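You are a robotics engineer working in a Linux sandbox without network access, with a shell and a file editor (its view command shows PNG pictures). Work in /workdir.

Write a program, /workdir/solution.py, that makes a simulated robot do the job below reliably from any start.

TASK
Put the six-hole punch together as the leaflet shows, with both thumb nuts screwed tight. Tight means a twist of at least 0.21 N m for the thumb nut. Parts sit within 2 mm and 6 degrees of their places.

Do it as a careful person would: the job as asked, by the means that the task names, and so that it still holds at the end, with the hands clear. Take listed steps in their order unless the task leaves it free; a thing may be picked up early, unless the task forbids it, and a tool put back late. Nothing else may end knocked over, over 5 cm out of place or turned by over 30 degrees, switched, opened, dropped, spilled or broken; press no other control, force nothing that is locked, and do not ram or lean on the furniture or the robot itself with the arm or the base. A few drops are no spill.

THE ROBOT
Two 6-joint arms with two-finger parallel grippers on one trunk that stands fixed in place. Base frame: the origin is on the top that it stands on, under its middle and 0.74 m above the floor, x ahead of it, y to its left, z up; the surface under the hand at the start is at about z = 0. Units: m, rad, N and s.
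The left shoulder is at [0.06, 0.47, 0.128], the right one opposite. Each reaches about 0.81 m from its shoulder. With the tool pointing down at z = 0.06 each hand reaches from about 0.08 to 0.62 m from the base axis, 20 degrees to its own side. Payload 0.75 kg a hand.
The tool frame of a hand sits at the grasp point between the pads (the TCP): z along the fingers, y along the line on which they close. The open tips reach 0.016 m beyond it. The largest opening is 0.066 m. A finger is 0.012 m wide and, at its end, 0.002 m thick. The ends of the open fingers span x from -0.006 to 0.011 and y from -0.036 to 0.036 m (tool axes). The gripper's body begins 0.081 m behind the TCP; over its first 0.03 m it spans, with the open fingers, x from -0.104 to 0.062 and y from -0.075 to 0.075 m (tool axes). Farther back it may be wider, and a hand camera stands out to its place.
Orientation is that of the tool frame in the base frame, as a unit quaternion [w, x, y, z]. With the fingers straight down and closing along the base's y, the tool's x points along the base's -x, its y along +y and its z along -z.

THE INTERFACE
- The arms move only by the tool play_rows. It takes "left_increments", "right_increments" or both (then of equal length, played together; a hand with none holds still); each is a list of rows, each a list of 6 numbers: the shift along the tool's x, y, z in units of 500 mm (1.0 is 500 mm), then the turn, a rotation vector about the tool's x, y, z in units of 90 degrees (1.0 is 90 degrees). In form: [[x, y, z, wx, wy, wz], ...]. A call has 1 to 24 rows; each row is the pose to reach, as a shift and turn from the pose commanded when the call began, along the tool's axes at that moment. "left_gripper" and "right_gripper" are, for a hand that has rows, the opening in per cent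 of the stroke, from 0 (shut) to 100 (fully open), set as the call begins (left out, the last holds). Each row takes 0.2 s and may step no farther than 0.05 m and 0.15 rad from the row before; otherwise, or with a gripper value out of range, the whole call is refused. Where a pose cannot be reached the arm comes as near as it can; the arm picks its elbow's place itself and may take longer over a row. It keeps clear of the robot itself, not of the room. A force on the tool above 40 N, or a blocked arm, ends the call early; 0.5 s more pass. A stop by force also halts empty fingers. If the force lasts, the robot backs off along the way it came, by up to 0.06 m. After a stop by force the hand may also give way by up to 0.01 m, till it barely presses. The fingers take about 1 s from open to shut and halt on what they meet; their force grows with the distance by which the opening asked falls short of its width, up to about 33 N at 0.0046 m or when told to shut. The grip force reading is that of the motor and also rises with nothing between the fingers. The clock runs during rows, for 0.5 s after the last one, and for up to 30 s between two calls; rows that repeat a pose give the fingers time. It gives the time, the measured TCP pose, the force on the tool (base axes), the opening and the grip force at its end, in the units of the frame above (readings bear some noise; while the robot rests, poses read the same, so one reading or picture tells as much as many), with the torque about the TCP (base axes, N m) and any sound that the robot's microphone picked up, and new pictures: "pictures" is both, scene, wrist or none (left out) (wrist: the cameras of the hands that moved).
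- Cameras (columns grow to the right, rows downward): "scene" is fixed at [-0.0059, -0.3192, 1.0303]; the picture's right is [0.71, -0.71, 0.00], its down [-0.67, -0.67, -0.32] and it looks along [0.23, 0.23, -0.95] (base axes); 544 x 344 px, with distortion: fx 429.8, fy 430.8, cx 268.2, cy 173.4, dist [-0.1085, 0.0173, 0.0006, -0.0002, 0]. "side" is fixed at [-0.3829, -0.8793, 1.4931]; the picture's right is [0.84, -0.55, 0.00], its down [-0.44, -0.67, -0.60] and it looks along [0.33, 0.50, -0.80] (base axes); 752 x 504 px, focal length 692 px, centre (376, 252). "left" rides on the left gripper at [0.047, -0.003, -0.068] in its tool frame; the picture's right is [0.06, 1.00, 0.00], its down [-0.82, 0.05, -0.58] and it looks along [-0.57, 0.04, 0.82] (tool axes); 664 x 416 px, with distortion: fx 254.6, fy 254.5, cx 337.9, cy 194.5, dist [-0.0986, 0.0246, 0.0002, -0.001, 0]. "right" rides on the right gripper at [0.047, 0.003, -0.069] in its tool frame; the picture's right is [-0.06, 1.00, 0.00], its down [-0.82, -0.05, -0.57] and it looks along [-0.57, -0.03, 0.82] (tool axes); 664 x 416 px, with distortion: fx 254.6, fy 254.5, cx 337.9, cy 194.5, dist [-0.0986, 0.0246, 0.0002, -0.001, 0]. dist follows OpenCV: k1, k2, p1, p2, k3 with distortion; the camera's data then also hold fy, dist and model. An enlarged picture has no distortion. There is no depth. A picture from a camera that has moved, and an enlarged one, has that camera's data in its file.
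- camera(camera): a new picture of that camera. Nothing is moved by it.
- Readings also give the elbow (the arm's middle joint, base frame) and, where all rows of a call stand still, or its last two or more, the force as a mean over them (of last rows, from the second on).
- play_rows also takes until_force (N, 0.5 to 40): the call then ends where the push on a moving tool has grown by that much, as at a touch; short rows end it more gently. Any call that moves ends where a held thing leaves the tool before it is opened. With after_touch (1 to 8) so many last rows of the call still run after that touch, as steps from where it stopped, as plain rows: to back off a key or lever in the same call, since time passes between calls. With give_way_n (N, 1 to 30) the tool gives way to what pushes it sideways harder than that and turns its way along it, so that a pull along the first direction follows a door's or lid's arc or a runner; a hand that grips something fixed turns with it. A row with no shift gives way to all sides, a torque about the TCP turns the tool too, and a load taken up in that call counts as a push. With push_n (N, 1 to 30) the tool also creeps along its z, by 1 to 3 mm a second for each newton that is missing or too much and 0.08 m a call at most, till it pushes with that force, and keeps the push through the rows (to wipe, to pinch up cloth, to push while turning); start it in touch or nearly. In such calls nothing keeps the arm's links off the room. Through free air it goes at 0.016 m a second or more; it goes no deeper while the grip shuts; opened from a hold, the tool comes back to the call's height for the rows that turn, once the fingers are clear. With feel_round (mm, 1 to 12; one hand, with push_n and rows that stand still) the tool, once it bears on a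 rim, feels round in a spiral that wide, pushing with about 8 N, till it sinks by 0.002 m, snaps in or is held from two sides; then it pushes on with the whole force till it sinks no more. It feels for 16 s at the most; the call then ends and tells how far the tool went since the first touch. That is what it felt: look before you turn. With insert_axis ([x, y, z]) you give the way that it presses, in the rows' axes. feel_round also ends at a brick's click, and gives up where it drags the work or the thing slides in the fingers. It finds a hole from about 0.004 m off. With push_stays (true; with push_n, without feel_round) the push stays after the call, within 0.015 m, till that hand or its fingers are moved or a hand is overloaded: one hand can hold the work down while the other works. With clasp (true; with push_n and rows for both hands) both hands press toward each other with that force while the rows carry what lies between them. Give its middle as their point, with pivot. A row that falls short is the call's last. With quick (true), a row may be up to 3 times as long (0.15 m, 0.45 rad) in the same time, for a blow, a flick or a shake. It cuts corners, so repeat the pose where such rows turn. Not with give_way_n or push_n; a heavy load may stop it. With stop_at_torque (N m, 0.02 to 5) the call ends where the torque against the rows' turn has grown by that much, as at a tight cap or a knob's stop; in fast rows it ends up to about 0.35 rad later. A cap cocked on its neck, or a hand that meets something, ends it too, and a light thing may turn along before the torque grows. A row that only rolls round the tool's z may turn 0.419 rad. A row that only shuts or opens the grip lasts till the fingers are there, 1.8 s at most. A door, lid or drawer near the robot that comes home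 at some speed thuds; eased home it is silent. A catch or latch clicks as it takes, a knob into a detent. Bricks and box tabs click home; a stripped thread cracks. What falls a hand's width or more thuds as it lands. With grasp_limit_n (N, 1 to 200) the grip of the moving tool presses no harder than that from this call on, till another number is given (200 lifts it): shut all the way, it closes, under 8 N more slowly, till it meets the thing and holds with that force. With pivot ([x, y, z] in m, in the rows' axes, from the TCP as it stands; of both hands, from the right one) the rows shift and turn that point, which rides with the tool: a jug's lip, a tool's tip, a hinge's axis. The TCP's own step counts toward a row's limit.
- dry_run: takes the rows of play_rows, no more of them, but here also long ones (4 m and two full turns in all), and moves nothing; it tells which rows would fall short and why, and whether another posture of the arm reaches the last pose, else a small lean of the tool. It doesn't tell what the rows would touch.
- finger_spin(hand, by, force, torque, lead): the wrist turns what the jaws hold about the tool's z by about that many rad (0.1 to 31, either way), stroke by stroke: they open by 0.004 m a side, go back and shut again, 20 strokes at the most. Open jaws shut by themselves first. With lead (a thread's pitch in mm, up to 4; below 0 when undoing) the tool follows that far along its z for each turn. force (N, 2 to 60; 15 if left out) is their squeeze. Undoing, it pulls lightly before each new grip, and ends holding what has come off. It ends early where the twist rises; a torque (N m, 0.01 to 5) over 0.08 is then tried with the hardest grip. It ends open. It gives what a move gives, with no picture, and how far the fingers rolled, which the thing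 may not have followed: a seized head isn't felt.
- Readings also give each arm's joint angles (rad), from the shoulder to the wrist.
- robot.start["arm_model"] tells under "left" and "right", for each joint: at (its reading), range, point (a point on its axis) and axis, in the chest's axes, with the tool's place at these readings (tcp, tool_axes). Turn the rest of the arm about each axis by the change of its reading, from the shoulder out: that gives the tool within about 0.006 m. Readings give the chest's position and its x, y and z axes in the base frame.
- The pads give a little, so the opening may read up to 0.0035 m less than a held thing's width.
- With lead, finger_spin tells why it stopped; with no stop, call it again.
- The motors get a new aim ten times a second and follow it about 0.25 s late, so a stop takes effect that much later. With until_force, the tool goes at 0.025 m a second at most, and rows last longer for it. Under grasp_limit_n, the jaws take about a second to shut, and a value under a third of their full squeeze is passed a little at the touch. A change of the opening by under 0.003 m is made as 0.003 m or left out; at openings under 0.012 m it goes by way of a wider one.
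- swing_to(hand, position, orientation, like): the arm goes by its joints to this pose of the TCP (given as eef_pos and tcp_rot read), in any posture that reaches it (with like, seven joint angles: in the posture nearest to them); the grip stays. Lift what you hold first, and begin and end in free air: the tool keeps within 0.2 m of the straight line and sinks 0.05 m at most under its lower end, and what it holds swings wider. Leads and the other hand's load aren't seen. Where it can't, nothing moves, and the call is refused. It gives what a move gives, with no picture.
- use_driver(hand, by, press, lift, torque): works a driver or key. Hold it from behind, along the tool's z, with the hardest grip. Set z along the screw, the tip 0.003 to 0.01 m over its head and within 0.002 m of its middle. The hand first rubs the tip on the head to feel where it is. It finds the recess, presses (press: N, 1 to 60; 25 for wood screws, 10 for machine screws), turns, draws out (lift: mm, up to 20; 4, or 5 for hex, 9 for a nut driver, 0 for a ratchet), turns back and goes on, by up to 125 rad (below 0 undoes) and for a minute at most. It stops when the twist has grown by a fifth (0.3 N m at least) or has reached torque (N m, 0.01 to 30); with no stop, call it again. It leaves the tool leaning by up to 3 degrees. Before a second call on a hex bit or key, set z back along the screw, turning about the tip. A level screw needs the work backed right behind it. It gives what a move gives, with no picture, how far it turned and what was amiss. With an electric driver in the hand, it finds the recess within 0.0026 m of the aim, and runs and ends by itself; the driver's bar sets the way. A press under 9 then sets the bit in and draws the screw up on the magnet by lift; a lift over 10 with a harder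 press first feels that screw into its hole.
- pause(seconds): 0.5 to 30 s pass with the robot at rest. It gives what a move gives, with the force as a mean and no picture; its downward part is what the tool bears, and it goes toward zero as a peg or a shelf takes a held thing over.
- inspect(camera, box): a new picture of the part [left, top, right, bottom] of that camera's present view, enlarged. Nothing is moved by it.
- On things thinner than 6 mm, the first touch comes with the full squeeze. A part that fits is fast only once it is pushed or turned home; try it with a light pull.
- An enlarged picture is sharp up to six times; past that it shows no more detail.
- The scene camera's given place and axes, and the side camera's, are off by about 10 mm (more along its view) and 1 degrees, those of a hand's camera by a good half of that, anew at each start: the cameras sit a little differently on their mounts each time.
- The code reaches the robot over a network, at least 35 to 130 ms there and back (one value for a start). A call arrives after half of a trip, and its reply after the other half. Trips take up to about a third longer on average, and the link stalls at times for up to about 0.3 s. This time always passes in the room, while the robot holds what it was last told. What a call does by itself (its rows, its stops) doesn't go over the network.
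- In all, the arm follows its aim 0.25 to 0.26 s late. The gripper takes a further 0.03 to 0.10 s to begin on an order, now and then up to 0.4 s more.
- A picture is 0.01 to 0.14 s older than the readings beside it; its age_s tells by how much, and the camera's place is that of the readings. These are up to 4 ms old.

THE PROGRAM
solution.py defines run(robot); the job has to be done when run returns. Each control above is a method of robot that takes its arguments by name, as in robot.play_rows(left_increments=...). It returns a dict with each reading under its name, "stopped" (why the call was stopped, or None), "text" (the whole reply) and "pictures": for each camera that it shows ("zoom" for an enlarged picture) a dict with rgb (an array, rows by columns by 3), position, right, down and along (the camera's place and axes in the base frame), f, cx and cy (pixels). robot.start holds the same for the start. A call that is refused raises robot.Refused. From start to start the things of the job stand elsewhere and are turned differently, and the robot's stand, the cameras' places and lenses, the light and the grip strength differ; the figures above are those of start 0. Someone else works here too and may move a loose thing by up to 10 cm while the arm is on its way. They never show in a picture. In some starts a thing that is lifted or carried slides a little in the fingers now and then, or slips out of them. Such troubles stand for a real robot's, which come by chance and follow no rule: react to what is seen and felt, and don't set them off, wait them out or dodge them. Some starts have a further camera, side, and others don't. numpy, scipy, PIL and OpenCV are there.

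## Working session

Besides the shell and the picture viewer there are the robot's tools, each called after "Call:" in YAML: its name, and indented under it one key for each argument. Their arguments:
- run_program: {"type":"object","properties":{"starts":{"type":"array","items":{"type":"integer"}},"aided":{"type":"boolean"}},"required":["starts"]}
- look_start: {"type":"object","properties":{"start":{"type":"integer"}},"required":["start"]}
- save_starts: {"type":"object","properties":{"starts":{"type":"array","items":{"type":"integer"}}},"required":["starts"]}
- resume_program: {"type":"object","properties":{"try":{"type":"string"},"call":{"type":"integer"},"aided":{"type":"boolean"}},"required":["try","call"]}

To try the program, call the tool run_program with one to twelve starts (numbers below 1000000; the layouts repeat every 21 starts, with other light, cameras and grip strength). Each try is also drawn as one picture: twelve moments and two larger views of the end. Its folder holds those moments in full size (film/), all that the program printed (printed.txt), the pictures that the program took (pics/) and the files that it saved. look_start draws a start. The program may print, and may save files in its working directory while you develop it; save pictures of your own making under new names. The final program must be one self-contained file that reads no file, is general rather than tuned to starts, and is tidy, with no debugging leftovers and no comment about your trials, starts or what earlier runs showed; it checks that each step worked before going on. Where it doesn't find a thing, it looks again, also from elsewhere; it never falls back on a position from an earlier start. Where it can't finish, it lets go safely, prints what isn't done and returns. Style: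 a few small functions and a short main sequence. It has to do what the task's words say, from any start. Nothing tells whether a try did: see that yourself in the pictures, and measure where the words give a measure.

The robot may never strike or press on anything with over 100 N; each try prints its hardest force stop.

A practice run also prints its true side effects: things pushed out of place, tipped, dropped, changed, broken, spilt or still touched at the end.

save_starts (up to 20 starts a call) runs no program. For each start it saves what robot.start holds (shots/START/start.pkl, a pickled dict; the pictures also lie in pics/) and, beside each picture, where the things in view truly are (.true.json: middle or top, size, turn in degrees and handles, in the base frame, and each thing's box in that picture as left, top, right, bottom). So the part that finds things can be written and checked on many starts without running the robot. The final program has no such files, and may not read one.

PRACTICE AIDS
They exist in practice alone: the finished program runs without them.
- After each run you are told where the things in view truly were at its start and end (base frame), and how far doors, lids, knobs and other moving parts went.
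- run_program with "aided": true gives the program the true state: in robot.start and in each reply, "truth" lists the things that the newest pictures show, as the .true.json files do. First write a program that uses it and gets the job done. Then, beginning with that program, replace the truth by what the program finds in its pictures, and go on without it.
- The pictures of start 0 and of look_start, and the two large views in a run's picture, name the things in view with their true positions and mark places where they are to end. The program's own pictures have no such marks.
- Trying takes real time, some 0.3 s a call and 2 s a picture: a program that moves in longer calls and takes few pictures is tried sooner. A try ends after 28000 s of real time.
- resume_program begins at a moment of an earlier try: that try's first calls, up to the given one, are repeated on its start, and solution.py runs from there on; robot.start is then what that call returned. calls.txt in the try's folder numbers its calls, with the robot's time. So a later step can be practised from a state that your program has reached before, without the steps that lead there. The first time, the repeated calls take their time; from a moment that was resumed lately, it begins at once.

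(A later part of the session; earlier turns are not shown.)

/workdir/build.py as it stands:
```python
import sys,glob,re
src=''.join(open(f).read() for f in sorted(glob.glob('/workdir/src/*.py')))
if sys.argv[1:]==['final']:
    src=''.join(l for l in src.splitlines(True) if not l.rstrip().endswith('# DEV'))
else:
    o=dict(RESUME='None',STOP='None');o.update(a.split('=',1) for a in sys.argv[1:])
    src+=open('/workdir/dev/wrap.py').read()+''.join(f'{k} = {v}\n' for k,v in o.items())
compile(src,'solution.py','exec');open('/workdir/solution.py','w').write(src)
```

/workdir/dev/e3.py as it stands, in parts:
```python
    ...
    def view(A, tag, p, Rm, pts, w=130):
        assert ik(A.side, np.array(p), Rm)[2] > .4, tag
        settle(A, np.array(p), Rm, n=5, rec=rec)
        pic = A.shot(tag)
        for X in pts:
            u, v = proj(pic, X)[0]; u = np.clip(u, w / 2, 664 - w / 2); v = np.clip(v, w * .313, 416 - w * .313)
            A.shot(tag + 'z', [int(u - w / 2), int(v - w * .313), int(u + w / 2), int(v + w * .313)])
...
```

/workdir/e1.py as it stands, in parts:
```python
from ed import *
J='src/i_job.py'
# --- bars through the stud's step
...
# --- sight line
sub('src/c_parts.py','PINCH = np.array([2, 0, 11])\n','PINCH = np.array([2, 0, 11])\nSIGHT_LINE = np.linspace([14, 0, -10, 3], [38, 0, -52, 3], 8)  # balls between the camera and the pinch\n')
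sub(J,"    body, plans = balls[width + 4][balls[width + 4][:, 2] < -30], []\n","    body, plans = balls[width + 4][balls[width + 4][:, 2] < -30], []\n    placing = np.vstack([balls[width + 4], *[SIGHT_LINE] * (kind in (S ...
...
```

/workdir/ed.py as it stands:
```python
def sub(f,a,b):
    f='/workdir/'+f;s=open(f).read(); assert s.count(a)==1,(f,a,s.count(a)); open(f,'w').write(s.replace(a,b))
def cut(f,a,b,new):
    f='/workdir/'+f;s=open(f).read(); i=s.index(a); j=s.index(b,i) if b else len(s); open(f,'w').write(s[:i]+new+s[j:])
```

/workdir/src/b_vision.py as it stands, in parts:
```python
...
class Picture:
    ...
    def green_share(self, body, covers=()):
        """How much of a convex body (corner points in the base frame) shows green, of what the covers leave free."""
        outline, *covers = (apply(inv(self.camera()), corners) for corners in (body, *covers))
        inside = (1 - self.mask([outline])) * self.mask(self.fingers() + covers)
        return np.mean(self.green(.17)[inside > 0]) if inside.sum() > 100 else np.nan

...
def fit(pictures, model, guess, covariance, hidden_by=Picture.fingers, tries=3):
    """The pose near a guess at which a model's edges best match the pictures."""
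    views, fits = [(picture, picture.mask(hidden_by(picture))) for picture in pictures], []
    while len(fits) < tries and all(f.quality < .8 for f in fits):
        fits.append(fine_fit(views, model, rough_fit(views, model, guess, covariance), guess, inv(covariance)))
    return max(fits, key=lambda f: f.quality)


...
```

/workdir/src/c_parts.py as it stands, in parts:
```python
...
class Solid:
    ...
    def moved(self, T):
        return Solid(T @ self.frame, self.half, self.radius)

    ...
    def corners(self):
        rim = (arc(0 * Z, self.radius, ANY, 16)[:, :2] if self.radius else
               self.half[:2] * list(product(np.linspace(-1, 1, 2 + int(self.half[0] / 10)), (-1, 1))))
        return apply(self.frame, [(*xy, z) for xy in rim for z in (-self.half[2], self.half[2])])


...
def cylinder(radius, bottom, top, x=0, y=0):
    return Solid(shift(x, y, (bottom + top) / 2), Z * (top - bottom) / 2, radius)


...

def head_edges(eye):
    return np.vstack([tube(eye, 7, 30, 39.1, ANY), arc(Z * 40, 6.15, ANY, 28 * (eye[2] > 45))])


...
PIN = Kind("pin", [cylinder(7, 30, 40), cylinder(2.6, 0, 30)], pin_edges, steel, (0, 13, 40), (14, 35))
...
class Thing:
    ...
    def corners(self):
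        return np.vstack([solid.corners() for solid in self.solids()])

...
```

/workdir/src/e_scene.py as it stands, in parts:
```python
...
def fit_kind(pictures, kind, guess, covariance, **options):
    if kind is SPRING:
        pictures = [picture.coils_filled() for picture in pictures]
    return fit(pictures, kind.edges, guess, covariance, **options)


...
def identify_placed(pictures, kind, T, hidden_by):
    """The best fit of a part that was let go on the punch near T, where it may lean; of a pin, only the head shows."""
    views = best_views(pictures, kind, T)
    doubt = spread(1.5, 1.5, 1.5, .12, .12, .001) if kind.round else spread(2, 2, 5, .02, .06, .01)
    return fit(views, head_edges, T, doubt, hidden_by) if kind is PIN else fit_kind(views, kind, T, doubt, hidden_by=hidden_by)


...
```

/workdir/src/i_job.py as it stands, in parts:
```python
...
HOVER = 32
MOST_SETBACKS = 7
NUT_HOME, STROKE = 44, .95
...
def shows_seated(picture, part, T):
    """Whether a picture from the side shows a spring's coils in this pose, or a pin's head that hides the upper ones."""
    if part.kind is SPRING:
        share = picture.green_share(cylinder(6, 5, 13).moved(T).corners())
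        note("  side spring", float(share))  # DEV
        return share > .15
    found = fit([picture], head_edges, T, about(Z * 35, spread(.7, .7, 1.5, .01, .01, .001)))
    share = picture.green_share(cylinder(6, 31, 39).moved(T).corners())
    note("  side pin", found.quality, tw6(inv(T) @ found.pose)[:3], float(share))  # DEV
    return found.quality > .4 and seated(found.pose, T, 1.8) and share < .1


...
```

```bash
cd /workdir; cat src/d_arm.py; cat src/g_plan.py
```

```text
# ---------------------------------------------------------------- an arm

ERROR_SIGMAS = np.r_[.03, .02, .02, .07, .03, .05, 6, 6, 6, .012, .012, .012, 2.5, 2.5, 2.5, .003, .003, .003]
ROW_UNITS = np.r_[500, 500, 500, np.full(3, np.pi / 2)]
SOFTNESS = np.array([.7, .7, 1.5, 2.5, 2.5, 2.5]) / 1000


class Setback(Exception):
    """Something did not go as planned."""


TROUBLES = (Setback, ValueError)  # the second comes of a fit that finds nothing to hold on to


def slack(q):
    """How far each joint sags from its command, and how far round that its friction holds it."""
    elbow, wrist = (frame[:2, 3] @ [np.cos(q[0]), np.sin(q[0])] for frame in chain(q)[2:4])
    sag = .003 + 18e-6 * elbow + 35e-6 * wrist
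    return np.array([0, sag, .005, 0, .001, 0]), np.array([.003, .8 * sag, .007, .0035, .0035, .004])


def between(a, b, step=40):
    """Joint angles from a on to b, so many that the tool moves by a step at most from one to the next."""
    motions = np.array([jacobian(a + (b - a) * t) @ (b - a) for t in np.linspace(0, 1, 5)])
    count = int(max(norm(motions[:, :3], axis=1).max(), norm(motions[:, 3:], axis=1).max() * 320) / step) + 1
    return [a + (b - a) * (k + 1) / count for k in range(count)]


class Arm:
    """One arm. Its errors are six joint offsets, the twist of its camera's mount and that of its base."""

    def __init__(self, robot, side):
        self.robot, self.side = robot, side
        self.sign = 1 if side == "left" else -1
        self.shoulder = shift(60, 470 * self.sign, 128)
        self.errors = np.zeros(18)
        self.read(robot.start)
        self.command = self.q
        data = robot.start["pictures"][side]
        self.lens = Picture(data, self)
        camera = pose(np.c_[data["right"], data["down"], data["along"]], np.array(data["position"]) * 1000)
        self.given_mount = twist(untwist(inv(self.tool(self.q)) @ camera))

    def tool(self, q):
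        return self.shoulder @ twist(self.errors[12:]) @ chain(q + self.errors[:6])[-1]

    def mount(self):
        return self.given_mount @ twist(self.errors[6:12])

    def joints(self, T):
        return inverse_kinematics(inv(self.shoulder @ twist(self.errors[12:])) @ T) - self.errors[:6]

    def read(self, reply):
        """Takes in a reply; the coarse joint readings are refined by the finer pose reading."""
        self.opening, self.moment = reply[self.side + "_grip_width"] * 1000, reply[self.side + "_moment"][2]
        angles = np.array(reply[self.side + "_joint angles"])[[0, 1, 3, 4, 5, 6]]
        q = angles * [-self.sign, 1, 1, -self.sign, 1, -self.sign]
        T = self.shoulder @ chain(q)[-1]
        rotation = Rotation.from_quat(np.roll(reply[self.side + "_tcp_rot"], -1))
        gap = np.r_[np.array(reply[self.side + "_eef_pos"]) * 1000 - T[:3, 3],
                    (rotation * Rotation.from_matrix(T[:3, :3].T)).as_rotvec()]
        weights = 1 / np.r_[.05, .05, .05, 8e-4, 8e-4, 8e-4]
        rows = np.vstack([jacobian(q) * weights[:, None], np.eye(6) / 6e-4])
        self.q = q + np.linalg.lstsq(rows, np.r_[gap * weights, np.zeros(6)], rcond=None)[0]
        return reply

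    def rows(self, path):
        origin, rows = inv(chain(self.command)[-1]), [np.zeros(6)]
        for q in path:
            row = untwist(origin @ chain(q)[-1])
            rows.append(min(row, row - np.r_[0, 0, 0, 2 * np.pi * unit(row[3:])], key=lambda r: norm(r - rows[-1])))
        return {self.side + "_increments": (rows[1:] / ROW_UNITS).tolist()}

    def reaches(self, goals):
        """Whether the robot agrees to go through these joint angles; it keeps a distance from its own body."""
        path = [a + (b - a) * k / 4 for a, b in zip([self.command, *goals], goals) for k in (1, 2, 3, 4)]
        try:
            return "short" not in self.robot.dry_run(**self.rows(path))["text"]
        except self.robot.Refused:
            return True

    def play(self, commands, opening=None, step=40, **options):
        """Commands these joint angles one after the other; tells whether a twist that was waited for ended it."""
        path = [q for a, b in zip([self.command, *commands], commands) for q in between(a, b, step)]
        if opening is not None:
            options[self.side + "_gripper"] = float(np.clip(opening / .66, 0, 100))
        for piece in (path[k:k + 24] for k in range(0, len(path), 24)):
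            try:
                stopped = self.read(self.robot.play_rows(**self.rows(piece), **options))["stopped"]
            except self.robot.Refused as refusal:
                stopped = f"refused: {refusal}"
            self.command = piece[-1]
            if stopped and "stop_at_torque" in options and "torque" in stopped:
                self.swing(np.r_[self.command[:5], self.q[5]])
                return True
            if stopped:
                self.swing(self.q - slack(self.q)[0])
                raise Setback(f"the {self.side} arm was {stopped}")
        return False

    def roll(self, angle, opening=None, step=125, **options):
        """Gives the fingers a moment and turns the last joint alone to this angle."""
        return self.play([self.command, self.command, np.r_[self.command[:5], angle]], opening, step, **options)

    def swing(self, command):
        """Gives the command outright, where rows give it only as a change."""
        T = self.shoulder @ chain(command)[-1]
        like = np.insert(command * [-self.sign, 1, 1, -self.sign, 1, -self.sign], 2, 0)
        self.command = command
        try:
            self.read(self.robot.swing_to(hand=self.side, position=(T[:3, 3] / 1000).tolist(), like=like.tolist(),
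                                          orientation=np.roll(Rotation.from_matrix(T[:3, :3]).as_quat(), 1).tolist()))
        except self.robot.Refused:
            self.command = self.q - slack(self.q)[0]

    def catch_up(self):
        """Repeats the command outright if the joints are farther from it than their friction explains."""
        sag, friction = slack(self.q)
        if np.any(abs(self.q - self.command - sag) > friction + .008):
            self.swing(self.command)

    def follow(self, goals, extra=0, **options):
        """Goes through joint goals, leading each joint by its friction, and rests without that lead."""
        commands = []
        for last, goal in zip([self.q, *goals], goals):
            sag, friction = slack(goal)
            lead = friction * np.tanh((goal - last) / SOFTNESS) + extra - sag
            commands += [last + lead, goal + lead]
        self.play([*commands, commands[-1], commands[-1], goal - sag], **options)

    def glide(self, T, step=8, **options):
        """Moves the tool along a straight line."""
        start = self.tool(self.q)
        way = untwist(inv(start) @ T)
        count = 1 + int(norm(way[:3]) / 20)
        goals = [self.joints(start @ twist(way * (k + 1) / count)) for k in range(count)]
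        if not np.isfinite(goals).all():
            raise Setback("a pose is out of reach")
        self.follow(goals, step=step, **options)

    def settle(self, T, tolerances, point=PINCH, hovering=False):
        """Nudges the joints till a point of the tool is where pose T has it, or hovers where the shoulder alone takes it there."""
        goal, extra = self.joints(T), np.zeros((2, 6))
        motion = jacobian(goal)
        motion[:3] += np.cross(motion[3:].T, T[:3, :3] @ point).T
        if hovering:
            motion = motion - np.outer(motion[:, 1], motion[2] / motion[2, 1])
        motion = motion / np.array(tolerances)[:, None]
        misses = 0
        for _ in range(14):
            before, error = self.q, motion @ (goal - self.q)
            misses = (misses + 1) * (abs(error[:3] * tolerances[:3]).max() > 3)
            note("    err", error)  # DEV
            if abs(error).max() < 1:
                return
            if misses > 2:
                raise Setback(f"the {self.side} hand is blocked")
            step = np.linalg.lstsq(np.vstack([motion, np.eye(6) / .005]), np.r_[error, np.zeros(6)], rcond=None)[0]
            way, pushed = (np.int_(step > 0), np.arange(6)), np.tanh(abs(step) / SOFTNESS)
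            self.follow([before + step], extra[way] * pushed)
            extra[way] = np.clip(extra[way] + .7 * pushed * (before + step - self.q), -.015, .015)

    def dipped(self, drop):
        """The joint angles at which the shoulder alone has lowered the tool so far."""
        return self.q - np.eye(6)[1] * drop / jacobian(self.q)[2, 1]

    def rise(self, height):
        """Goes straight up, or as straight as the reach allows."""
        T = self.tool(self.q)
        if allowed(self.joints(shift(z=height) @ T)):
            self.glide(shift(z=height) @ T)
        else:
            self.follow([self.dipped(-height)], step=8)

    def sway(self, goal, swing):
        """Goes slowly to a joint goal while the three wrist joints circle by these angles."""
        sag, friction = slack(goal)
        lead = friction * np.tanh((goal - self.q) / SOFTNESS) * [1, .6, 1, 1, 1, 1] - sag
        t = np.linspace(0, 1, 22)[:, None]
        path = self.q + t * (goal - self.q) + lead
        path[:, 3:] += swing * np.sin(2 * np.pi * t * [4, 4, 5.5] + [0, np.pi / 2, 0])
        self.play([*path, goal + lead, goal - sag])

    def grip(self, opening, **options):
        self.play([self.command] * 4, opening, **options)

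    def look(self, points=None):
        """A picture: of the whole view, or enlarged round these points."""
        if points is None:
            return Picture(self.robot.camera(camera=self.side)["pictures"][self.side], self)
        uv = self.lens.pixels(apply(inv(self.tool(self.q) @ self.mount()), points))
        half = np.clip(max((np.ptp(uv, axis=0) + 40) / self.lens.size), .2, 1) * self.lens.size / 2
        middle = np.clip((uv.min(0) + uv.max(0)) / 2, half, self.lens.size - half)
        return self.zoom(np.r_[middle - half, middle + half])

    def zoom(self, frame):
        return Picture(self.robot.inspect(camera=self.side, box=[int(v) for v in frame])["pictures"]["zoom"], self)


# ---------------------------------------------------------------- planning

def clearance(T, balls, solids):
    """The least distance between balls that ride with a tool at T and the solids."""
    points = apply(T, balls[:, :3])
    low, high = points.min(0) - 60, points.max(0) + 60
    near = (s for s in solids if np.all(s.bounds[0] < high) and np.all(s.bounds[1] > low))
    return min([np.min(points[:, 2] - balls[:, 3]) + 5, *(np.min(s.distance(points) - balls[:, 3]) for s in near)])


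def grasp(kind, pitch, upright=True):
    """The tool's pose in the frame of a part that it holds, with the fingertips' corners clear of the ground
    that the part stands or lies on; a nut has to sit on the wrist's axis."""
    (width, height), cosine, sine = kind.grip, np.cos(pitch), abs(np.sin(pitch))
    pinch = Z * max(height, .5 + 5 * cosine + 6 * sine) if upright else (1 + 6 * cosine + 5 * sine - width / 2, 0, height)
    return downward(pinch, 0, pitch) @ shift(*-PINCH * [kind is not NUT, 1, 1])


def symmetries(kind, upright=True):
    """Turns of a part's frame that leave the part as it is."""
    turns = [turn(Z, yaw) for yaw in np.linspace(0, 2 * np.pi, 24 if kind.round and upright else 2, endpoint=False)]
    if upright or kind is PIN:
        return turns
    return turns + [S @ shift(z=2 * kind.solids[0].half[2]) @ turn(X, np.pi) for S in turns]


def merit(arm, T, rise, balls, solids):
    """How well the arm can come down on a tool pose from so far above it."""
    low, high = arm.joints(T), arm.joints(shift(z=rise) @ T)
    if not (allowed(low) and allowed(high)) or T[2, 2] > -.4:
        return -np.inf
    gap = clearance(T, balls, solids)
    strain = 4 * max(0, .8 - high[2]) + 3 * max(0, .5 - low[4]) + 2 * max(0, abs(low[5]) - 2.3) + .15 * abs(low[5]) + .5 * abs(low[3])
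    return min(gap, 5) + 3 * min(gap, 0) - strain - norm(T[:2, 3] - arm.shoulder[:2, 3]) / 150


def ranked(options, worst, chance=0):
    """The options whose first entry, with some chance added, is above the worst; the best first."""
    options = [(worth + RANDOM.uniform(0, chance), *rest) for worth, *rest in options]
    return sorted((option for option in options if option[0] > worst), key=lambda option: -option[0])


def raised(arm, q, rise):
    """The same posture with the wrist swung up round the shoulder, which is always in reach."""
    T, wrist = arm.tool(q), chain(q)[3][:3, 3]
    inward = np.sqrt(max(wrist @ wrist - (wrist[2] + rise) ** 2, 0)) - norm(wrist[:2])
    return arm.joints(shift(*unit(wrist[:2]) * inward * (q[2] < 1), rise) @ T)


def routes(arm, goal):
    """Ways to a joint goal as lists of waypoints, the low and short ones first."""
    for height, detour in product((0, 90, 125, 170, 230), (None, 300, 400)):
        ends = [raised(arm, q, max(0, height - arm.tool(q)[2, 3])) for q in (arm.q, goal)]
        if detour:
            middle = arm.tool((ends[0] + ends[1]) / 2)
            middle[:3, 3] = detour - 50, arm.sign * (550 - detour), max(height, middle[2, 3])
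            ends.insert(1, arm.joints(middle))
        if all(allowed(q) for q in ends[:-1] if q is not ends[0]) and np.isfinite(ends).all():
            yield ends + [goal]


def route(arm, goal, balls, solids):
    """The first way that keeps well clear, or else the clearest."""
    ends = [arm.tool(q) for q in (arm.q, goal)]
    tight = [clearance(T, balls, solids) for T in ends]
    best, most = None, -np.inf
    for waypoints in routes(arm, goal):
        spare = np.inf
        for T in (arm.tool(q) for a, b in zip([arm.q, *waypoints], waypoints) for q in between(a, b, 15)):
            needed = min(22, *(gap - 2 + .3 * norm((T - end)[:2] @ [[90, 0], [0, 0], [0, 0], [0, 1]]) for gap, end in zip(tight, ends)))
            spare = min(spare, clearance(T, balls, solids) - needed)
            if spare < most:
                break
        if spare > most:
            best, most = waypoints, spare
        if most > 0:
            break
    if most < -18:
        raise Setback(f"the {arm.side} arm has no clear way")
    return best
```

```bash
cd /workdir; sed -n 125,133p src/b_vision.py; cat > /tmp/e.py <<'EOF'
from ed import *
sub('src/e_scene.py', '''    return fit(views, head_edges, T, doubt, hidden_by) if kind is PIN else fit_kind(views, kind, T, doubt, hidden_by=hidden_by)
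''', '''    if kind is not PIN:
        return fit_kind(views, kind, T, doubt, hidden_by=hidden_by)
    found = fit(views, head_edges, T, doubt, hidden_by)
    bare_spring = sum(view.green_share(PIN_HEAD.moved(found.pose).corners()) > .25 for view in views) > 1
    return replace(found, quality=0) if bare_spring else found
''')
sub('src/i_job.py', "cylinder(6, 31, 39).moved(T).corners()", "PIN_HEAD.moved(T).corners()")
sub('src/c_parts.py', '''def head_edges(eye):''', '''PIN_HEAD = cylinder(6, 31, 39)


def head_edges(eye):''')
EOF
PYTHONPATH=. python3 /tmp/e.py; head -20 src/a_geometry.py; sed -n 95,125p src/c_parts.py
```

```text
class Fit:
    pose: np.ndarray
    information: np.ndarray
    quality: float


class Edges:
    """A model's edge points as one picture should show them, with their derivatives by the part's pose."""

"""Puts the six-hole punch together with two arms and their hand cameras.

Lengths are in mm and angles in rad; a pose is a 4 x 4 matrix in the base frame.
"""
from copy import copy
from dataclasses import dataclass
from functools import cached_property
from itertools import product

import cv2
import numpy as np
from numpy.linalg import inv, norm
from scipy.spatial.transform import Rotation

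RANDOM = np.random.default_rng(0)
X, Y, Z = np.eye(3)


# ---------------------------------------------------------------- poses

    return ramp(cool, .05, .45) * ramp(green, .12, .06)


def red(cool, green, light):
    return ramp(green, -.12, -.25)


def pale_wood(cool, green, light):
    return ramp(light, 0, .3) * ramp(green, 0, .03)


def ring(eye, inner, outer, bottom, top):
    face = Z * (top if eye[2] > (bottom + top) / 2 else bottom)
    return np.vstack([tube(eye, outer, bottom, top, ANY, (eye[2] > bottom, eye[2] < top)),
                      arc(face, outer, ANY, 36), arc(face, inner, ANY, 24)])


PIN_HEAD = cylinder(6, 31, 39)


def head_edges(eye):
    return np.vstack([tube(eye, 7, 30, 39.1, ANY), arc(Z * 40, 6.15, ANY, 28 * (eye[2] > 45))])


def below_head(eye):
    """Up to what heights a pin's shank and its shoulder show under its head."""
    return 29.5 - max(0, eye[2] - 30) / norm(eye[:2]) * np.array([4.6, 3.2])


def pin_edges(eye):
    shank, shoulder = below_head(eye)
```

```bash
cd /workdir; export OMP_NUM_THREADS=1; sed -i 's/^from dataclasses import dataclass$/from dataclasses import dataclass, replace/' src/a_geometry.py; sed -i 's/^MOST_SETBACKS = 7/MOST_SETBACKS = 9/' src/i_job.py; python3 build.py && timeout 400 python3 dev/fake.py 009_start16 | tail -5; ls runs | tail -20
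```

```text
The punch is put together.
time 1252 calls 717 cpu 49
-4.34 0.62 2.86 4.02 5.66 5.22 3.13 4.93 3.84 0.03 0.99 0.23 -1.84 2.48 3.2 2.53 3.07 2.6 3.33
014_start3
014_start4
014_start6
014_start7
014_start8
014_start9
015_start22
015_start24
015_start25
015_start29
015_start30
015_start31
015_start32
015_start33
015_start36
015_start38
015_start40
015_start56
016_start22
017_start22
```

Call:
run_program:
  starts: [43,44,45,46,48,50,53,54,55,57,58,61]

```text
start 43: the program ran to its end; ended at 1637 s after 812 calls; force stops 0; side effects: none; picture: runs/018_start43/film.png
truly, at the start (base frame, m): punch foot middle [0.16, 0.04, 0.029], turned 91.0 degrees; die plate middle [0.288, 0.05, 0.015], turned -90.0 degrees; guide bar middle [0.346, 0.05, 0.042], turned -90.0 degrees; press bar middle [0.401, 0.05, 0.03], turned -90.0 degrees; punch spring middle [0.466, 0.036, 0.01], turned 62.0 degrees; punch spring middle [0.35, 0.233, 0.01], turned -78.0 degrees; punch spring middle [0.46, 0.211, 0.01], turned -126.0 degrees; punch spring middle [0.527, 0.027, 0.01], turned 144.0 degrees; spacer collar middle [0.484, 0.289, 0.004], turned -133.0 degrees; punch pin middle [-0.014, -0.253, 0.02], turned -152.0 degrees; punch pin middle [0.389, -0.087, 0.02], turned -175.0 degrees; punch pin middle [0.387, -0.125, 0.02], turned 49.0 degrees; punch pin middle [0.039, -0.064, 0.02], turned -59.0 degrees; punch pin middle [0.326, -0.122, 0.02], turned 61.0 degrees; punch pin middle [0.366, -0.16, 0.02], turned -69.0 degrees; spacer collar middle [0.077, -0.209, 0.004], turned 127.0 degrees
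truly, at the end (base frame, m): punch foot middle [0.16, 0.04, 0.029], turned 91.0 degrees; die plate middle [0.16, 0.04, 0.019], turned -89.0 degrees; guide bar middle [0.16, 0.04, 0.06], turned 91.0 degrees; press bar middle [0.16, 0.039, 0.088], turned -89.0 degrees; punch spring middle [0.159, 0.104, 0.051], turned -106.0 degrees; punch spring middle [0.162, -0.004, 0.051], turned 154.0 degrees; punch spring middle [0.16, 0.085, 0.051], turned -141.0 degrees; punch spring middle [0.161, -0.023, 0.051], turned 174.0 degrees; punch spring middle [0.161, 0.014, 0.051], turned 112.0 degrees; punch spring middle [0.159, 0.066, 0.051], turned 40.0 degrees; punch pin middle [0.16, 0.066, 0.051], turned 179.0 degrees; punch pin middle [0.161, -0.024, 0.051], turned -177.0 degrees; punch pin middle [0.159, 0.103, 0.051], turned -87.0 degrees; punch pin middle [0.161, 0.015, 0.051], turned 77.0 degrees; punch pin middle [0.16, 0.084, 0.051], turned 90.0 degrees; punch pin middle [0.162, -0.004, 0.051], turned -46.0 degrees
The punch is put together.

start 44: the program ran to its end; ended at 1509 s after 747 calls; force stops 0; side effects: none; picture: runs/018_start44/film.png
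truly, at the start (base frame, m): punch foot middle [0.188, 0.01, 0.029], turned -92.0 degrees; die plate middle [0.295, 0.001, 0.015], turned -91.0 degrees; guide bar middle [0.353, 0.0, 0.042], turned -91.0 degrees; press bar middle [0.426, 0.101, 0.027], turned 94.0 degrees; punch spring middle [0.117, 0.193, 0.01], turned 159.0 degrees; punch spring middle [0.11, 0.056, 0.01], turned -120.0 degrees; punch spring middle [0.171, 0.369, 0.01], turned 112.0 degrees; punch spring middle [0.078, 0.27, 0.01], turned -90.0 degrees; punch spring middle [0.388, 0.284, 0.01], turned 124.0 degrees; spacer collar middle [0.009, 0.101, 0.004], turned -10.0 degrees; punch pin middle [0.416, -0.304, 0.02], turned 89.0 degrees; punch pin middle [0.053, -0.192, 0.02], turned -59.0 degrees; punch pin middle [0.368, -0.215, 0.02], turned 131.0 degrees; punch pin middle [0.375, -0.249, 0.02], turned -4.0 degrees; punch pin middle [0.042, -0.094, 0.02], turned 0.0 degrees; punch pin middle [0.104, -0.069, 0.02], turned 23.0 degrees
truly, at the end (base frame, m): punch foot middle [0.188, 0.01, 0.029], turned -92.0 degrees; die plate middle [0.188, 0.01, 0.019], turned -92.0 degrees; guide bar middle [0.188, 0.01, 0.06], turned -92.0 degrees; press bar middle [0.188, 0.01, 0.088], turned 88.0 degrees; punch spring middle [0.189, 0.074, 0.051], turned -159.0 degrees; punch spring middle [0.189, 0.036, 0.051], turned -139.0 degrees; punch spring middle [0.187, -0.053, 0.051], turned 37.0 degrees; punch spring middle [0.187, -0.034, 0.051], turned 66.0 degrees; punch spring middle [0.189, 0.055, 0.051], turned -111.0 degrees; punch spring middle [0.187, -0.015, 0.051], turned 68.0 degrees; spacer collar middle [0.192, 0.135, 0.026], turned 153.0 degrees; punch pin middle [0.189, 0.054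, 0.051], turned 72.0 degrees; punch pin middle [0.186, -0.053, 0.051], turned -76.0 degrees; punch pin middle [0.189, 0.036, 0.051], turned 157.0 degrees; punch pin middle [0.189, 0.074, 0.051], turned 54.0 degrees; punch pin middle [0.187, -0.034, 0.051], turned 43.0 degrees
The punch is put together.

start 45: the program ran to its end; ended at 1627 s after 812 calls; force stops 0; side effects: none; picture: runs/018_start45/film.png
truly, at the start (base frame, m): punch foot middle [0.128, -0.015, 0.029], turned -95.0 degrees; die plate middle [0.228, 0.021, 0.015], turned -87.0 degrees; guide bar middle [0.286, 0.024, 0.042], turned -87.0 degrees; press bar middle [0.341, 0.026, 0.03], turned -87.0 degrees; punch spring middle [0.443, 0.073, 0.01], turned -12.0 degrees; punch spring middle [0.159, 0.303, 0.02], turned -12.0 degrees; punch spring middle [0.364, 0.208, 0.01], turned -101.0 degrees; punch spring middle [0.275, 0.254, 0.01], turned -28.0 degrees; punch spring middle [0.013, 0.117, 0.01], turned 157.0 degrees; punch spring middle [0.121, 0.22, 0.012], turned -89.0 degrees; spacer collar middle [-0.025, 0.33, 0.004], turned 152.0 degrees; punch pin middle [-0.008, -0.205, 0.02], turned 147.0 degrees; punch pin middle [0.26, -0.442, 0.02], turned -140.0 degrees; punch pin middle [0.257, -0.387, 0.02], turned -149.0 degrees; punch pin middle [0.103, -0.207, 0.026], turned -102.0 degrees; punch pin middle [-0.037, -0.307, 0.02], turned 23.0 degrees
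truly, at the end (base frame, m): punch foot middle [0.128, -0.015, 0.029], turned -95.0 degrees; die plate middle [0.128, -0.015, 0.019], turned -95.0 degrees; guide bar middle [0.128, -0.014, 0.06], turned -95.0 degrees; press bar middle [0.127, -0.014, 0.088], turned -95.0 degrees; punch spring middle [0.124, -0.059, 0.051], turned -39.0 degrees; punch spring middle [0.132, 0.03, 0.051], turned 19.0 degrees; punch spring middle [0.13, 0.011, 0.051], turned -161.0 degrees; punch spring middle [0.123, -0.078, 0.051], turned -73.0 degrees; punch spring middle [0.133, 0.049, 0.051], turned -31.0 degrees; punch spring middle [0.126, -0.039, 0.051], turned 154.0 degrees; spacer collar middle [0.138, 0.11, 0.026], turned -168.0 degrees; punch pin middle [0.133, 0.049, 0.051], turned 126.0 degrees; punch pin middle [0.132, 0.03, 0.051], turned -69.0 degrees; punch pin middle [0.124, -0.059, 0.051], turned -94.0 degrees; punch pin middle [0.122, -0.077, 0.051], turned -89.0 degrees; punch pin middle [0.126, -0.04, 0.051], turned -12.0 degrees
The punch is put together.

start 46: the program ran to its end; ended at 2110 s after 1015 calls; force stops 0; side effects: none; picture: runs/018_start46/film.png
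truly, at the start (base frame, m): punch foot middle [0.135, 0.064, 0.029], turned 82.0 degrees; die plate middle [0.282, 0.059, 0.015], turned -84.0 degrees; guide bar middle [0.34, 0.066, 0.042], turned -84.0 degrees; press bar middle [0.431, 0.17, 0.018], turned -71.0 degrees; punch spring middle [0.004, 0.217, 0.01], turned 139.0 degrees; punch spring middle [0.352, 0.301, 0.01], turned 62.0 degrees; punch spring middle [0.222, 0.183, 0.01], turned 80.0 degrees; punch spring middle [0.218, 0.371, 0.02], turned -119.0 degrees; punch spring middle [0.272, 0.467, 0.01], turned -124.0 degrees; punch spring middle [0.007, 0.151, 0.01], turned -121.0 degrees; spacer collar middle [0.224, 0.435, 0.004], turned 85.0 degrees; punch pin middle [0.411, -0.119, 0.02], turned 13.0 degrees; punch pin middle [0.276, -0.119, 0.02], turned -50.0 degrees; punch pin middle [0.256, -0.344, 0.02], turned 146.0 degrees; punch pin middle [0.406, -0.083, 0.02], turned 162.0 degrees; punch pin middle [0.112, -0.179, 0.02], turned -9.0 degrees
truly, at the end (base frame, m): punch foot middle [0.135, 0.064, 0.029], turned 82.0 degrees; die plate middle [0.135, 0.064, 0.019], turned -98.0 degrees; guide bar middle [0.135, 0.064, 0.06], turned -98.0 degrees; press bar middle [0.431, 0.17, 0.018], turned -71.0 degrees; punch spring middle [0.127, 0.001, 0.051], turned 151.0 degrees; punch spring middle [0.141, 0.109, 0.051], turned -29.0 degrees; punch spring middle [0.144, 0.127, 0.051], turned 88.0 degrees; punch spring middle [0.188, 0.313, 0.012], turned 171.0 degrees; punch spring middle [0.13, 0.02, 0.051], turned 167.0 degrees; punch spring middle [0.132, 0.039, 0.051], turned -121.0 degrees; spacer collar middle [0.153, 0.189, 0.026], turned 33.0 degrees; punch pin middle [0.411, -0.119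, 0.02], turned 13.0 degrees; punch pin middle [0.276, -0.119, 0.02], turned -50.0 degrees; punch pin middle [0.256, -0.344, 0.02], turned 146.0 degrees; punch pin middle [0.406, -0.083, 0.02], turned 162.0 degrees; punch pin middle [0.112, -0.179, 0.02], turned -9.0 degrees
Setback: the left arm has no clear way
Setback: the left arm has no clear way
Setback: the spring is not where it was
Setback: no spring is to be seen where a hand can take it
Setback: no spring is to be seen where a hand can take it
Setback: no spring is to be seen where a hand can take it
Setback: no spring is to be seen where a hand can take it
Setback: no spring is to be seen where a hand can take it
Setback: no spring is to be seen where a hand can take it
Not done: spring, pin, press bar

start 48: the program ran to its end; ended at 1719 s after 867 calls; force stops 0; side effects: none; picture: runs/018_start48/film.png
truly, at the start (base frame, m): punch foot middle [0.206, -0.042, 0.029], turned -90.0 degrees; die plate middle [0.288, -0.05, 0.015], turned -90.0 degrees; guide bar middle [0.346, -0.05, 0.042], turned -90.0 degrees; press bar middle [0.462, 0.05, 0.018], turned -72.0 degrees; punch spring middle [0.315, 0.285, 0.01], turned -31.0 degrees; punch spring middle [0.389, -0.034, 0.01], turned -20.0 degrees; punch spring middle [0.182, 0.16, 0.016], turned 52.0 degrees; punch spring middle [0.382, 0.189, 0.01], turned 68.0 degrees; punch spring middle [0.337, 0.21, 0.01], turned -27.0 degrees; punch spring middle [0.223, 0.237, 0.02], turned -54.0 degrees; spacer collar middle [0.063, 0.125, 0.004], turned 116.0 degrees; punch pin middle [0.155, -0.333, 0.026], turned -106.0 degrees; punch pin middle [0.117, -0.002, 0.02], turned -172.0 degrees; punch pin middle [0.109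, -0.161, 0.02], turned 140.0 degrees; punch pin middle [0.118, -0.042, 0.02], turned -95.0 degrees; punch pin middle [0.353, -0.417, 0.02], turned 133.0 degrees
truly, at the end (base frame, m): punch foot middle [0.206, -0.042, 0.029], turned -90.0 degrees; die plate middle [0.205, -0.043, 0.019], turned -90.0 degrees; guide bar middle [0.205, -0.043, 0.06], turned -90.0 degrees; press bar middle [0.205, -0.042, 0.088], turned -90.0 degrees; punch spring middle [0.206, -0.017, 0.051], turned -107.0 degrees; punch spring middle [0.205, -0.068, 0.051], turned 25.0 degrees; punch spring middle [0.206, 0.021, 0.051], turned 20.0 degrees; punch spring middle [0.206, 0.002, 0.051], turned 22.0 degrees; punch spring middle [0.205, -0.087, 0.051], turned -113.0 degrees; punch spring middle [0.206, -0.106, 0.051], turned 67.0 degrees; spacer collar middle [0.206, 0.084, 0.026], turned 83.0 degrees; punch pin middle [0.206, -0.087, 0.051], turned 29.0 degrees; punch pin middle [0.206, -0.106, 0.051], turned -82.0 degrees; punch pin middle [0.206, -0.017, 0.051], turned 140.0 degrees; punch pin middle [0.206, 0.021, 0.051], turned -81.0 degrees; punch pin middle [0.206, -0.068, 0.051], turned -103.0 degrees
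Setback: the spring is not where it was
The punch is put together.

start 50: the program ran to its end; ended at 2088 s after 1048 calls; force stops 0; side effects: none; picture: runs/018_start50/film.png
truly, at the start (base frame, m): punch foot middle [0.2, -0.05, 0.029], turned -90.0 degrees; die plate middle [0.288, -0.05, 0.015], turned -90.0 degrees; guide bar middle [0.346, -0.05, 0.042], turned -90.0 degrees; press bar middle [0.404, -0.096, 0.028], turned 89.0 degrees; punch spring middle [0.129, 0.338, 0.01], turned 77.0 degrees; punch spring middle [0.177, 0.183, 0.016], turned -160.0 degrees; punch spring middle [0.334, 0.166, 0.01], turned 82.0 degrees; punch spring middle [0.517, -0.012, 0.01], turned -54.0 degrees; punch spring middle [0.274, 0.121, 0.01], turned 174.0 degrees; punch spring middle [0.382, 0.175, 0.01], turned -150.0 degrees; spacer collar middle [0.057, 0.089, 0.004], turned -78.0 degrees; punch pin middle [0.219, -0.434, 0.02], turned 25.0 degrees; punch pin middle [0.062, -0.12, 0.02], turned 174.0 degrees; punch pin middle [0.331, -0.301, 0.02], turned -45.0 degrees; punch pin middle [0.405, -0.31, 0.02], turned 78.0 degrees; punch pin middle [0.095, -0.333, 0.02], turned 15.0 degrees
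truly, at the end (base frame, m): punch foot middle [0.2, -0.05, 0.029], turned -90.0 degrees; die plate middle [0.2, -0.051, 0.019], turned -90.0 degrees; guide bar middle [0.199, -0.051, 0.06], turned -90.0 degrees; press bar middle [0.2, -0.05, 0.088], turned 90.0 degrees; punch spring middle [0.199, -0.114, 0.051], turned -175.0 degrees; punch spring middle [0.2, 0.013, 0.051], turned -175.0 degrees; punch spring middle [0.199, -0.006, 0.051], turned -23.0 degrees; punch spring middle [0.199, -0.076, 0.051], turned -82.0 degrees; punch spring middle [0.199, -0.025, 0.051], turned 20.0 degrees; punch spring middle [0.199, -0.095, 0.051], turned 111.0 degrees; spacer collar middle [0.2, 0.076, 0.026], turned 173.0 degrees; punch pin middle [0.199, -0.114, 0.051], turned 115.0 degrees; punch pin middle [0.2, -0.076, 0.051], turned 144.0 degrees; punch pin middle [0.2, 0.013, 0.051], turned 61.0 degrees; punch pin middle [0.199, -0.006, 0.051], turned 3.0 degrees; punch pin middle [0.2, -0.095, 0.051], turned 31.0 degrees
Setback: the spacer collar is not where it was
Setback: the spring does not go in
The punch is put together.

start 53: the program ran to its end; ended at 1803 s after 936 calls; force stops 0; side effects: none; picture: runs/018_start53/film.png
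truly, at the start (base frame, m): punch foot middle [0.15, 0.0, 0.029], turned -90.0 degrees; die plate middle [0.238, 0.0, 0.015], turned -90.0 degrees; guide bar middle [0.296, 0.0, 0.042], turned -90.0 degrees; press bar middle [0.351, 0.0, 0.03], turned -90.0 degrees; punch spring middle [0.309, 0.183, 0.01], turned -56.0 degrees; punch spring middle [0.115, 0.189, 0.006], turned 170.0 degrees; punch spring middle [0.162, 0.392, 0.01], turned 128.0 degrees; punch spring middle [-0.08, 0.343, 0.01], turned -67.0 degrees; punch spring middle [0.001, 0.11, 0.01], turned -64.0 degrees; spacer collar middle [0.401, 0.143, 0.004], turned -114.0 degrees; punch pin middle [0.058, -0.126, 0.02], turned -172.0 degrees; punch pin middle [0.081, -0.161, 0.02], turned -13.0 degrees; punch pin middle [0.279, -0.172, 0.02], turned -2.0 degrees; punch pin middle [0.338, -0.121, 0.02], turned -48.0 degrees; punch pin middle [0.03, -0.299, 0.02], turned 113.0 degrees; punch pin middle [0.188, -0.372, 0.02], turned 163.0 degrees
truly, at the end (base frame, m): punch foot middle [0.15, 0.0, 0.029], turned -90.0 degrees; die plate middle [0.15, 0.0, 0.019], turned -90.0 degrees; guide bar middle [0.15, 0.0, 0.06], turned 90.0 degrees; press bar middle [0.15, 0.0, 0.088], turned -90.0 degrees; punch spring middle [0.15, -0.064, 0.051], turned -104.0 degrees; punch spring middle [0.15, -0.026, 0.051], turned 110.0 degrees; punch spring middle [0.15, -0.045, 0.051], turned -140.0 degrees; punch spring middle [0.15, 0.025, 0.051], turned -67.0 degrees; punch spring middle [0.15, 0.064, 0.051], turned 145.0 degrees; punch spring middle [0.15, 0.044, 0.051], turned 174.0 degrees; spacer collar middle [0.151, 0.126, 0.026], turned -143.0 degrees; punch pin middle [0.15, 0.044, 0.051], turned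 -172.0 degrees; punch pin middle [0.15, -0.045, 0.051], turned 1.0 degrees; punch pin middle [0.15, -0.064, 0.051], turned 44.0 degrees; punch pin middle [0.15, -0.026, 0.051], turned -32.0 degrees; punch pin middle [0.15, 0.025, 0.051], turned 143.0 degrees
Setback: the spring has not stayed in its place
The punch is put together.

start 54: the program ran to its end; ended at 1998 s after 992 calls; force stops 0; side effects: none; picture: runs/018_start54/film.png
truly, at the start (base frame, m): punch foot middle [0.2, 0.05, 0.029], turned -90.0 degrees; die plate middle [0.289, 0.057, 0.015], turned -89.0 degrees; guide bar middle [0.347, 0.058, 0.042], turned -89.0 degrees; press bar middle [0.402, 0.059, 0.03], turned -89.0 degrees; punch spring middle [0.017, 0.191, 0.01], turned 147.0 degrees; punch spring middle [0.366, 0.25, 0.01], turned -49.0 degrees; punch spring middle [0.105, 0.233, 0.01], turned -123.0 degrees; punch spring middle [0.066, 0.197, 0.01], turned -44.0 degrees; punch spring middle [0.067, 0.306, 0.01], turned -98.0 degrees; punch spring middle [0.119, 0.09, 0.01], turned 74.0 degrees; spacer collar middle [0.416, 0.254, 0.004], turned 73.0 degrees; punch pin middle [0.292, -0.179, 0.02], turned 101.0 degrees; punch pin middle [0.115, -0.158, 0.026], turned 125.0 degrees; punch pin middle [0.26, -0.349, 0.02], turned 22.0 degrees; punch pin middle [0.143, -0.276, 0.02], turned -118.0 degrees; punch pin middle [0.337, -0.275, 0.02], turned 141.0 degrees
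truly, at the end (base frame, m): punch foot middle [0.2, 0.05, 0.029], turned -90.0 degrees; die plate middle [0.2, 0.05, 0.019], turned -90.0 degrees; guide bar middle [0.201, 0.05, 0.06], turned 90.0 degrees; press bar middle [0.2, 0.049, 0.088], turned 90.0 degrees; punch spring middle [0.2, 0.075, 0.051], turned 153.0 degrees; punch spring middle [0.2, 0.005, 0.051], turned -114.0 degrees; punch spring middle [0.201, 0.113, 0.051], turned 167.0 degrees; punch spring middle [0.2, 0.094, 0.051], turned -24.0 degrees; punch spring middle [0.201, -0.013, 0.051], turned -158.0 degrees; punch spring middle [0.201, 0.024, 0.051], turned -15.0 degrees; spacer collar middle [0.201, 0.176, 0.026], turned 97.0 degrees; punch pin middle [0.2, 0.005, 0.051], turned 145.0 degrees; punch pin middle [0.201, 0.113, 0.051], turned -56.0 degrees; punch pin middle [0.201, -0.014, 0.051], turned 82.0 degrees; punch pin middle [0.2, 0.075, 0.051], turned 162.0 degrees; punch pin middle [0.201, 0.094, 0.051], turned 154.0 degrees
Setback: the left arm was stopped in row 11 (left hand): the held thing left the tool; the commande
Setback: the spring has not stayed in its place
The punch is put together.

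start 55: the program ran to its end; ended at 2774 s after 1337 calls; force stops 0; side effects: none; picture: runs/018_start55/film.png
truly, at the start (base frame, m): punch foot middle [0.158, 0.058, 0.029], turned 104.0 degrees; die plate middle [0.288, 0.053, 0.015], turned -91.0 degrees; guide bar middle [0.346, 0.052, 0.042], turned -91.0 degrees; press bar middle [0.401, 0.051, 0.03], turned -91.0 degrees; punch spring middle [0.286, 0.328, 0.02], turned 65.0 degrees; punch spring middle [0.505, 0.163, 0.01], turned -27.0 degrees; punch spring middle [0.337, 0.375, 0.01], turned -82.0 degrees; punch spring middle [0.376, 0.25, 0.01], turned 105.0 degrees; punch spring middle [0.056, 0.281, 0.01], turned -175.0 degrees; punch spring middle [0.107, 0.333, 0.01], turned -79.0 degrees; spacer collar middle [0.386, 0.322, 0.004], turned 96.0 degrees; punch pin middle [0.198, -0.319, 0.02], turned -137.0 degrees; punch pin middle [0.021, -0.21, 0.02], turned 111.0 degrees; punch pin middle [0.396, -0.116, 0.02], turned 179.0 degrees; punch pin middle [0.318, -0.327, 0.02], turned 18.0 degrees; punch pin middle [0.092, -0.23, 0.02], turned -18.0 degrees
truly, at the end (base frame, m): punch foot middle [0.158, 0.059, 0.029], turned 104.0 degrees; die plate middle [0.158, 0.059, 0.019], turned -76.0 degrees; guide bar middle [0.159, 0.059, 0.06], turned -76.0 degrees; press bar middle [0.159, 0.058, 0.088], turned -76.0 degrees; punch spring middle [0.169, 0.016, 0.051], turned 66.0 degrees; punch spring middle [0.165, 0.034, 0.051], turned -128.0 degrees; punch spring middle [0.153, 0.083, 0.051], turned -99.0 degrees; punch spring middle [0.174, -0.003, 0.051], turned 104.0 degrees; punch spring middle [0.144, 0.12, 0.051], turned -24.0 degrees; punch spring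 middle [0.149, 0.102, 0.051], turned -47.0 degrees; spacer collar middle [0.129, 0.18, 0.026], turned 50.0 degrees; punch pin middle [0.148, 0.102, 0.051], turned -136.0 degrees; punch pin middle [0.153, 0.083, 0.051], turned 70.0 degrees; punch pin middle [0.174, -0.003, 0.051], turned 133.0 degrees; punch pin middle [0.17, 0.015, 0.051], turned 107.0 degrees; punch pin middle [0.143, 0.12, 0.051], turned 86.0 degrees
Setback: the spacer collar is not where it was
Setback: the spring has not stayed in its place
Setback: the spring is not where it was
Setback: the spring has not stayed in its place
Setback: the spring is not where it was
Setback: the pin has not stayed in its place
The punch is put together.

start 57: the program ran to its end; ended at 2305 s after 1155 calls; force stops 0; side effects: none; picture: runs/018_start57/film.png
truly, at the start (base frame, m): punch foot middle [0.204, -0.04, 0.029], turned -90.0 degrees; die plate middle [0.288, -0.05, 0.015], turned -90.0 degrees; guide bar middle [0.346, -0.05, 0.042], turned -90.0 degrees; press bar middle [0.461, 0.039, 0.018], turned -104.0 degrees; punch spring middle [0.267, 0.303, 0.01], turned -53.0 degrees; punch spring middle [0.174, 0.297, 0.006], turned 4.0 degrees; punch spring middle [0.244, 0.219, 0.02], turned 54.0 degrees; punch spring middle [0.206, 0.326, 0.01], turned 126.0 degrees; punch spring middle [0.093, -0.01, 0.01], turned 44.0 degrees; punch spring middle [0.334, 0.232, 0.01], turned -47.0 degrees; spacer collar middle [-0.036, 0.27, 0.004], turned -127.0 degrees; punch pin middle [0.235, -0.466, 0.02], turned -117.0 degrees; punch pin middle [0.337, -0.292, 0.02], turned 101.0 degrees; punch pin middle [0.399, -0.281, 0.02], turned 77.0 degrees; punch pin middle [0.388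, -0.213, 0.02], turned -60.0 degrees; punch pin middle [0.092, -0.303, 0.02], turned -170.0 degrees
truly, at the end (base frame, m): punch foot middle [0.204, -0.04, 0.029], turned -90.0 degrees; die plate middle [0.204, -0.04, 0.019], turned -90.0 degrees; guide bar middle [0.204, -0.04, 0.06], turned -90.0 degrees; press bar middle [0.461, 0.039, 0.018], turned -104.0 degrees; punch spring middle [0.204, -0.014, 0.051], turned -136.0 degrees; punch spring middle [0.174, 0.297, 0.006], turned 4.0 degrees; punch spring middle [0.204, -0.103, 0.051], turned -172.0 degrees; punch spring middle [0.205, 0.024, 0.051], turned 109.0 degrees; punch spring middle [0.204, -0.085, 0.051], turned 143.0 degrees; punch spring middle [0.205, 0.006, 0.051], turned -110.0 degrees; spacer collar middle [0.205, 0.086, 0.026], turned -83.0 degrees; punch pin middle [0.235, -0.466, 0.02], turned -117.0 degrees; punch pin middle [0.337, -0.292, 0.02], turned 101.0 degrees; punch pin middle [0.399, -0.281, 0.02], turned 77.0 degrees; punch pin middle [0.388, -0.213, 0.02], turned -60.0 degrees; punch pin middle [0.092, -0.303, 0.02], turned -170.0 degrees
Setback: the spacer collar is not where it was
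Setback: the spring has not stayed in its place
Setback: the spring does not go in
Setback: no spring is to be seen where a hand can take it
Setback: no spring is to be seen where a hand can take it
Setback: no spring is to be seen where a hand can take it
Setback: no spring is to be seen where a hand can take it
Setback: no spring is to be seen where a hand can take it
Setback: no spring is to be seen where a hand can take it
Not done: spring, pin, press bar

start 58: the program ran to its end; ended at 1712 s after 852 calls; force stops 0; side effects: none; picture: runs/018_start58/film.png
truly, at the start (base frame, m): punch foot middle [0.187, -0.042, 0.029], turned -92.0 degrees; die plate middle [0.282, -0.066, 0.015], turned -89.0 degrees; guide bar middle [0.33, -0.154, 0.041], turned 91.0 degrees; press bar middle [0.395, -0.065, 0.03], turned -89.0 degrees; punch spring middle [0.434, 0.154, 0.01], turned -96.0 degrees; punch spring middle [0.463, -0.007, 0.01], turned 176.0 degrees; punch spring middle [0.345, 0.179, 0.01], turned 108.0 degrees; punch spring middle [0.018, 0.193, 0.01], turned -117.0 degrees; punch spring middle [0.099, 0.214, 0.01], turned -115.0 degrees; punch spring middle [0.446, 0.058, 0.01], turned 143.0 degrees; spacer collar middle [0.332, 0.092, 0.004], turned 75.0 degrees; punch pin middle [0.034, -0.224, 0.02], turned -83.0 degrees; punch pin middle [0.177, -0.28, 0.026], turned 1.0 degrees; punch pin middle [0.007, -0.322, 0.02], turned 70.0 degrees; punch pin middle [0.318, -0.365, 0.005], turned -85.0 degrees; punch pin middle [0.27, -0.444, 0.02], turned -9.0 degrees
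truly, at the end (base frame, m): punch foot middle [0.187, -0.042, 0.029], turned -92.0 degrees; die plate middle [0.187, -0.043, 0.019], turned -92.0 degrees; guide bar middle [0.187, -0.043, 0.06], turned 87.0 degrees; press bar middle [0.186, -0.042, 0.088], turned -93.0 degrees; punch spring middle [0.184, -0.106, 0.051], turned -147.0 degrees; punch spring middle [0.186, -0.068, 0.051], turned 84.0 degrees; punch spring middle [0.189, 0.002, 0.051], turned 137.0 degrees; punch spring middle [0.188, -0.017, 0.051], turned -134.0 degrees; punch spring middle [0.19, 0.021, 0.051], turned -57.0 degrees; punch spring middle [0.185, -0.087, 0.051], turned 110.0 degrees; spacer collar middle [0.192, 0.084, 0.026], turned 58.0 degrees; punch pin middle [0.189, 0.002, 0.051], turned -86.0 degrees; punch pin middle [0.188, -0.018, 0.051], turned 14.0 degrees; punch pin middle [0.186, -0.068, 0.051], turned 21.0 degrees; punch pin middle [0.184, -0.106, 0.051], turned 32.0 degrees; punch pin middle [0.185, -0.087, 0.051], turned 35.0 degrees
Setback: the thumb nut is not where it was
The punch is put together.

start 61: the program ran to its end; ended at 1720 s after 837 calls; force stops 0; side effects: none; picture: runs/018_start61/film.png
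truly, at the start (base frame, m): punch foot middle [0.209, -0.054, 0.029], turned -91.0 degrees; die plate middle [0.288, -0.05, 0.015], turned -90.0 degrees; guide bar middle [0.346, -0.05, 0.042], turned -90.0 degrees; press bar middle [0.401, -0.05, 0.03], turned -90.0 degrees; punch spring middle [0.137, 0.202, 0.016], turned 131.0 degrees; punch spring middle [0.295, 0.127, 0.006], turned -125.0 degrees; punch spring middle [0.111, 0.356, 0.01], turned 123.0 degrees; punch spring middle [0.413, 0.161, 0.01], turned 105.0 degrees; punch spring middle [0.122, -0.003, 0.01], turned -2.0 degrees; punch spring middle [0.204, 0.343, 0.01], turned 132.0 degrees; spacer collar middle [0.359, 0.186, 0.004], turned 167.0 degrees; punch pin middle [0.321, -0.333, 0.02], turned 57.0 degrees; punch pin middle [0.339, -0.218, 0.02], turned 97.0 degrees; punch pin middle [0.022, -0.179, 0.02], turned -34.0 degrees; punch pin middle [0.31, -0.45, 0.02], turned 25.0 degrees; punch pin middle [0.259, -0.45, 0.02], turned 35.0 degrees
truly, at the end (base frame, m): punch foot middle [0.209, -0.054, 0.029], turned -91.0 degrees; die plate middle [0.209, -0.054, 0.019], turned -91.0 degrees; guide bar middle [0.209, -0.054, 0.06], turned -91.0 degrees; press bar middle [0.209, -0.054, 0.088], turned -90.0 degrees; punch spring middle [0.21, -0.009, 0.051], turned 112.0 degrees; punch spring middle [0.209, -0.08, 0.051], turned -113.0 degrees; punch spring middle [0.209, -0.098, 0.051], turned -103.0 degrees; punch spring middle [0.208, -0.118, 0.051], turned -142.0 degrees; punch spring middle [0.209, -0.028, 0.051], turned 20.0 degrees; punch spring middle [0.21, 0.009, 0.051], turned 97.0 degrees; spacer collar middle [0.21, 0.073, 0.026], turned 151.0 degrees; punch pin middle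 [0.21, -0.009, 0.051], turned 104.0 degrees; punch pin middle [0.209, -0.117, 0.051], turned 126.0 degrees; punch pin middle [0.209, -0.079, 0.051], turned -50.0 degrees; punch pin middle [0.209, 0.009, 0.051], turned 100.0 degrees; punch pin middle [0.208, -0.098, 0.051], turned 109.0 degrees
The punch is put together.
```

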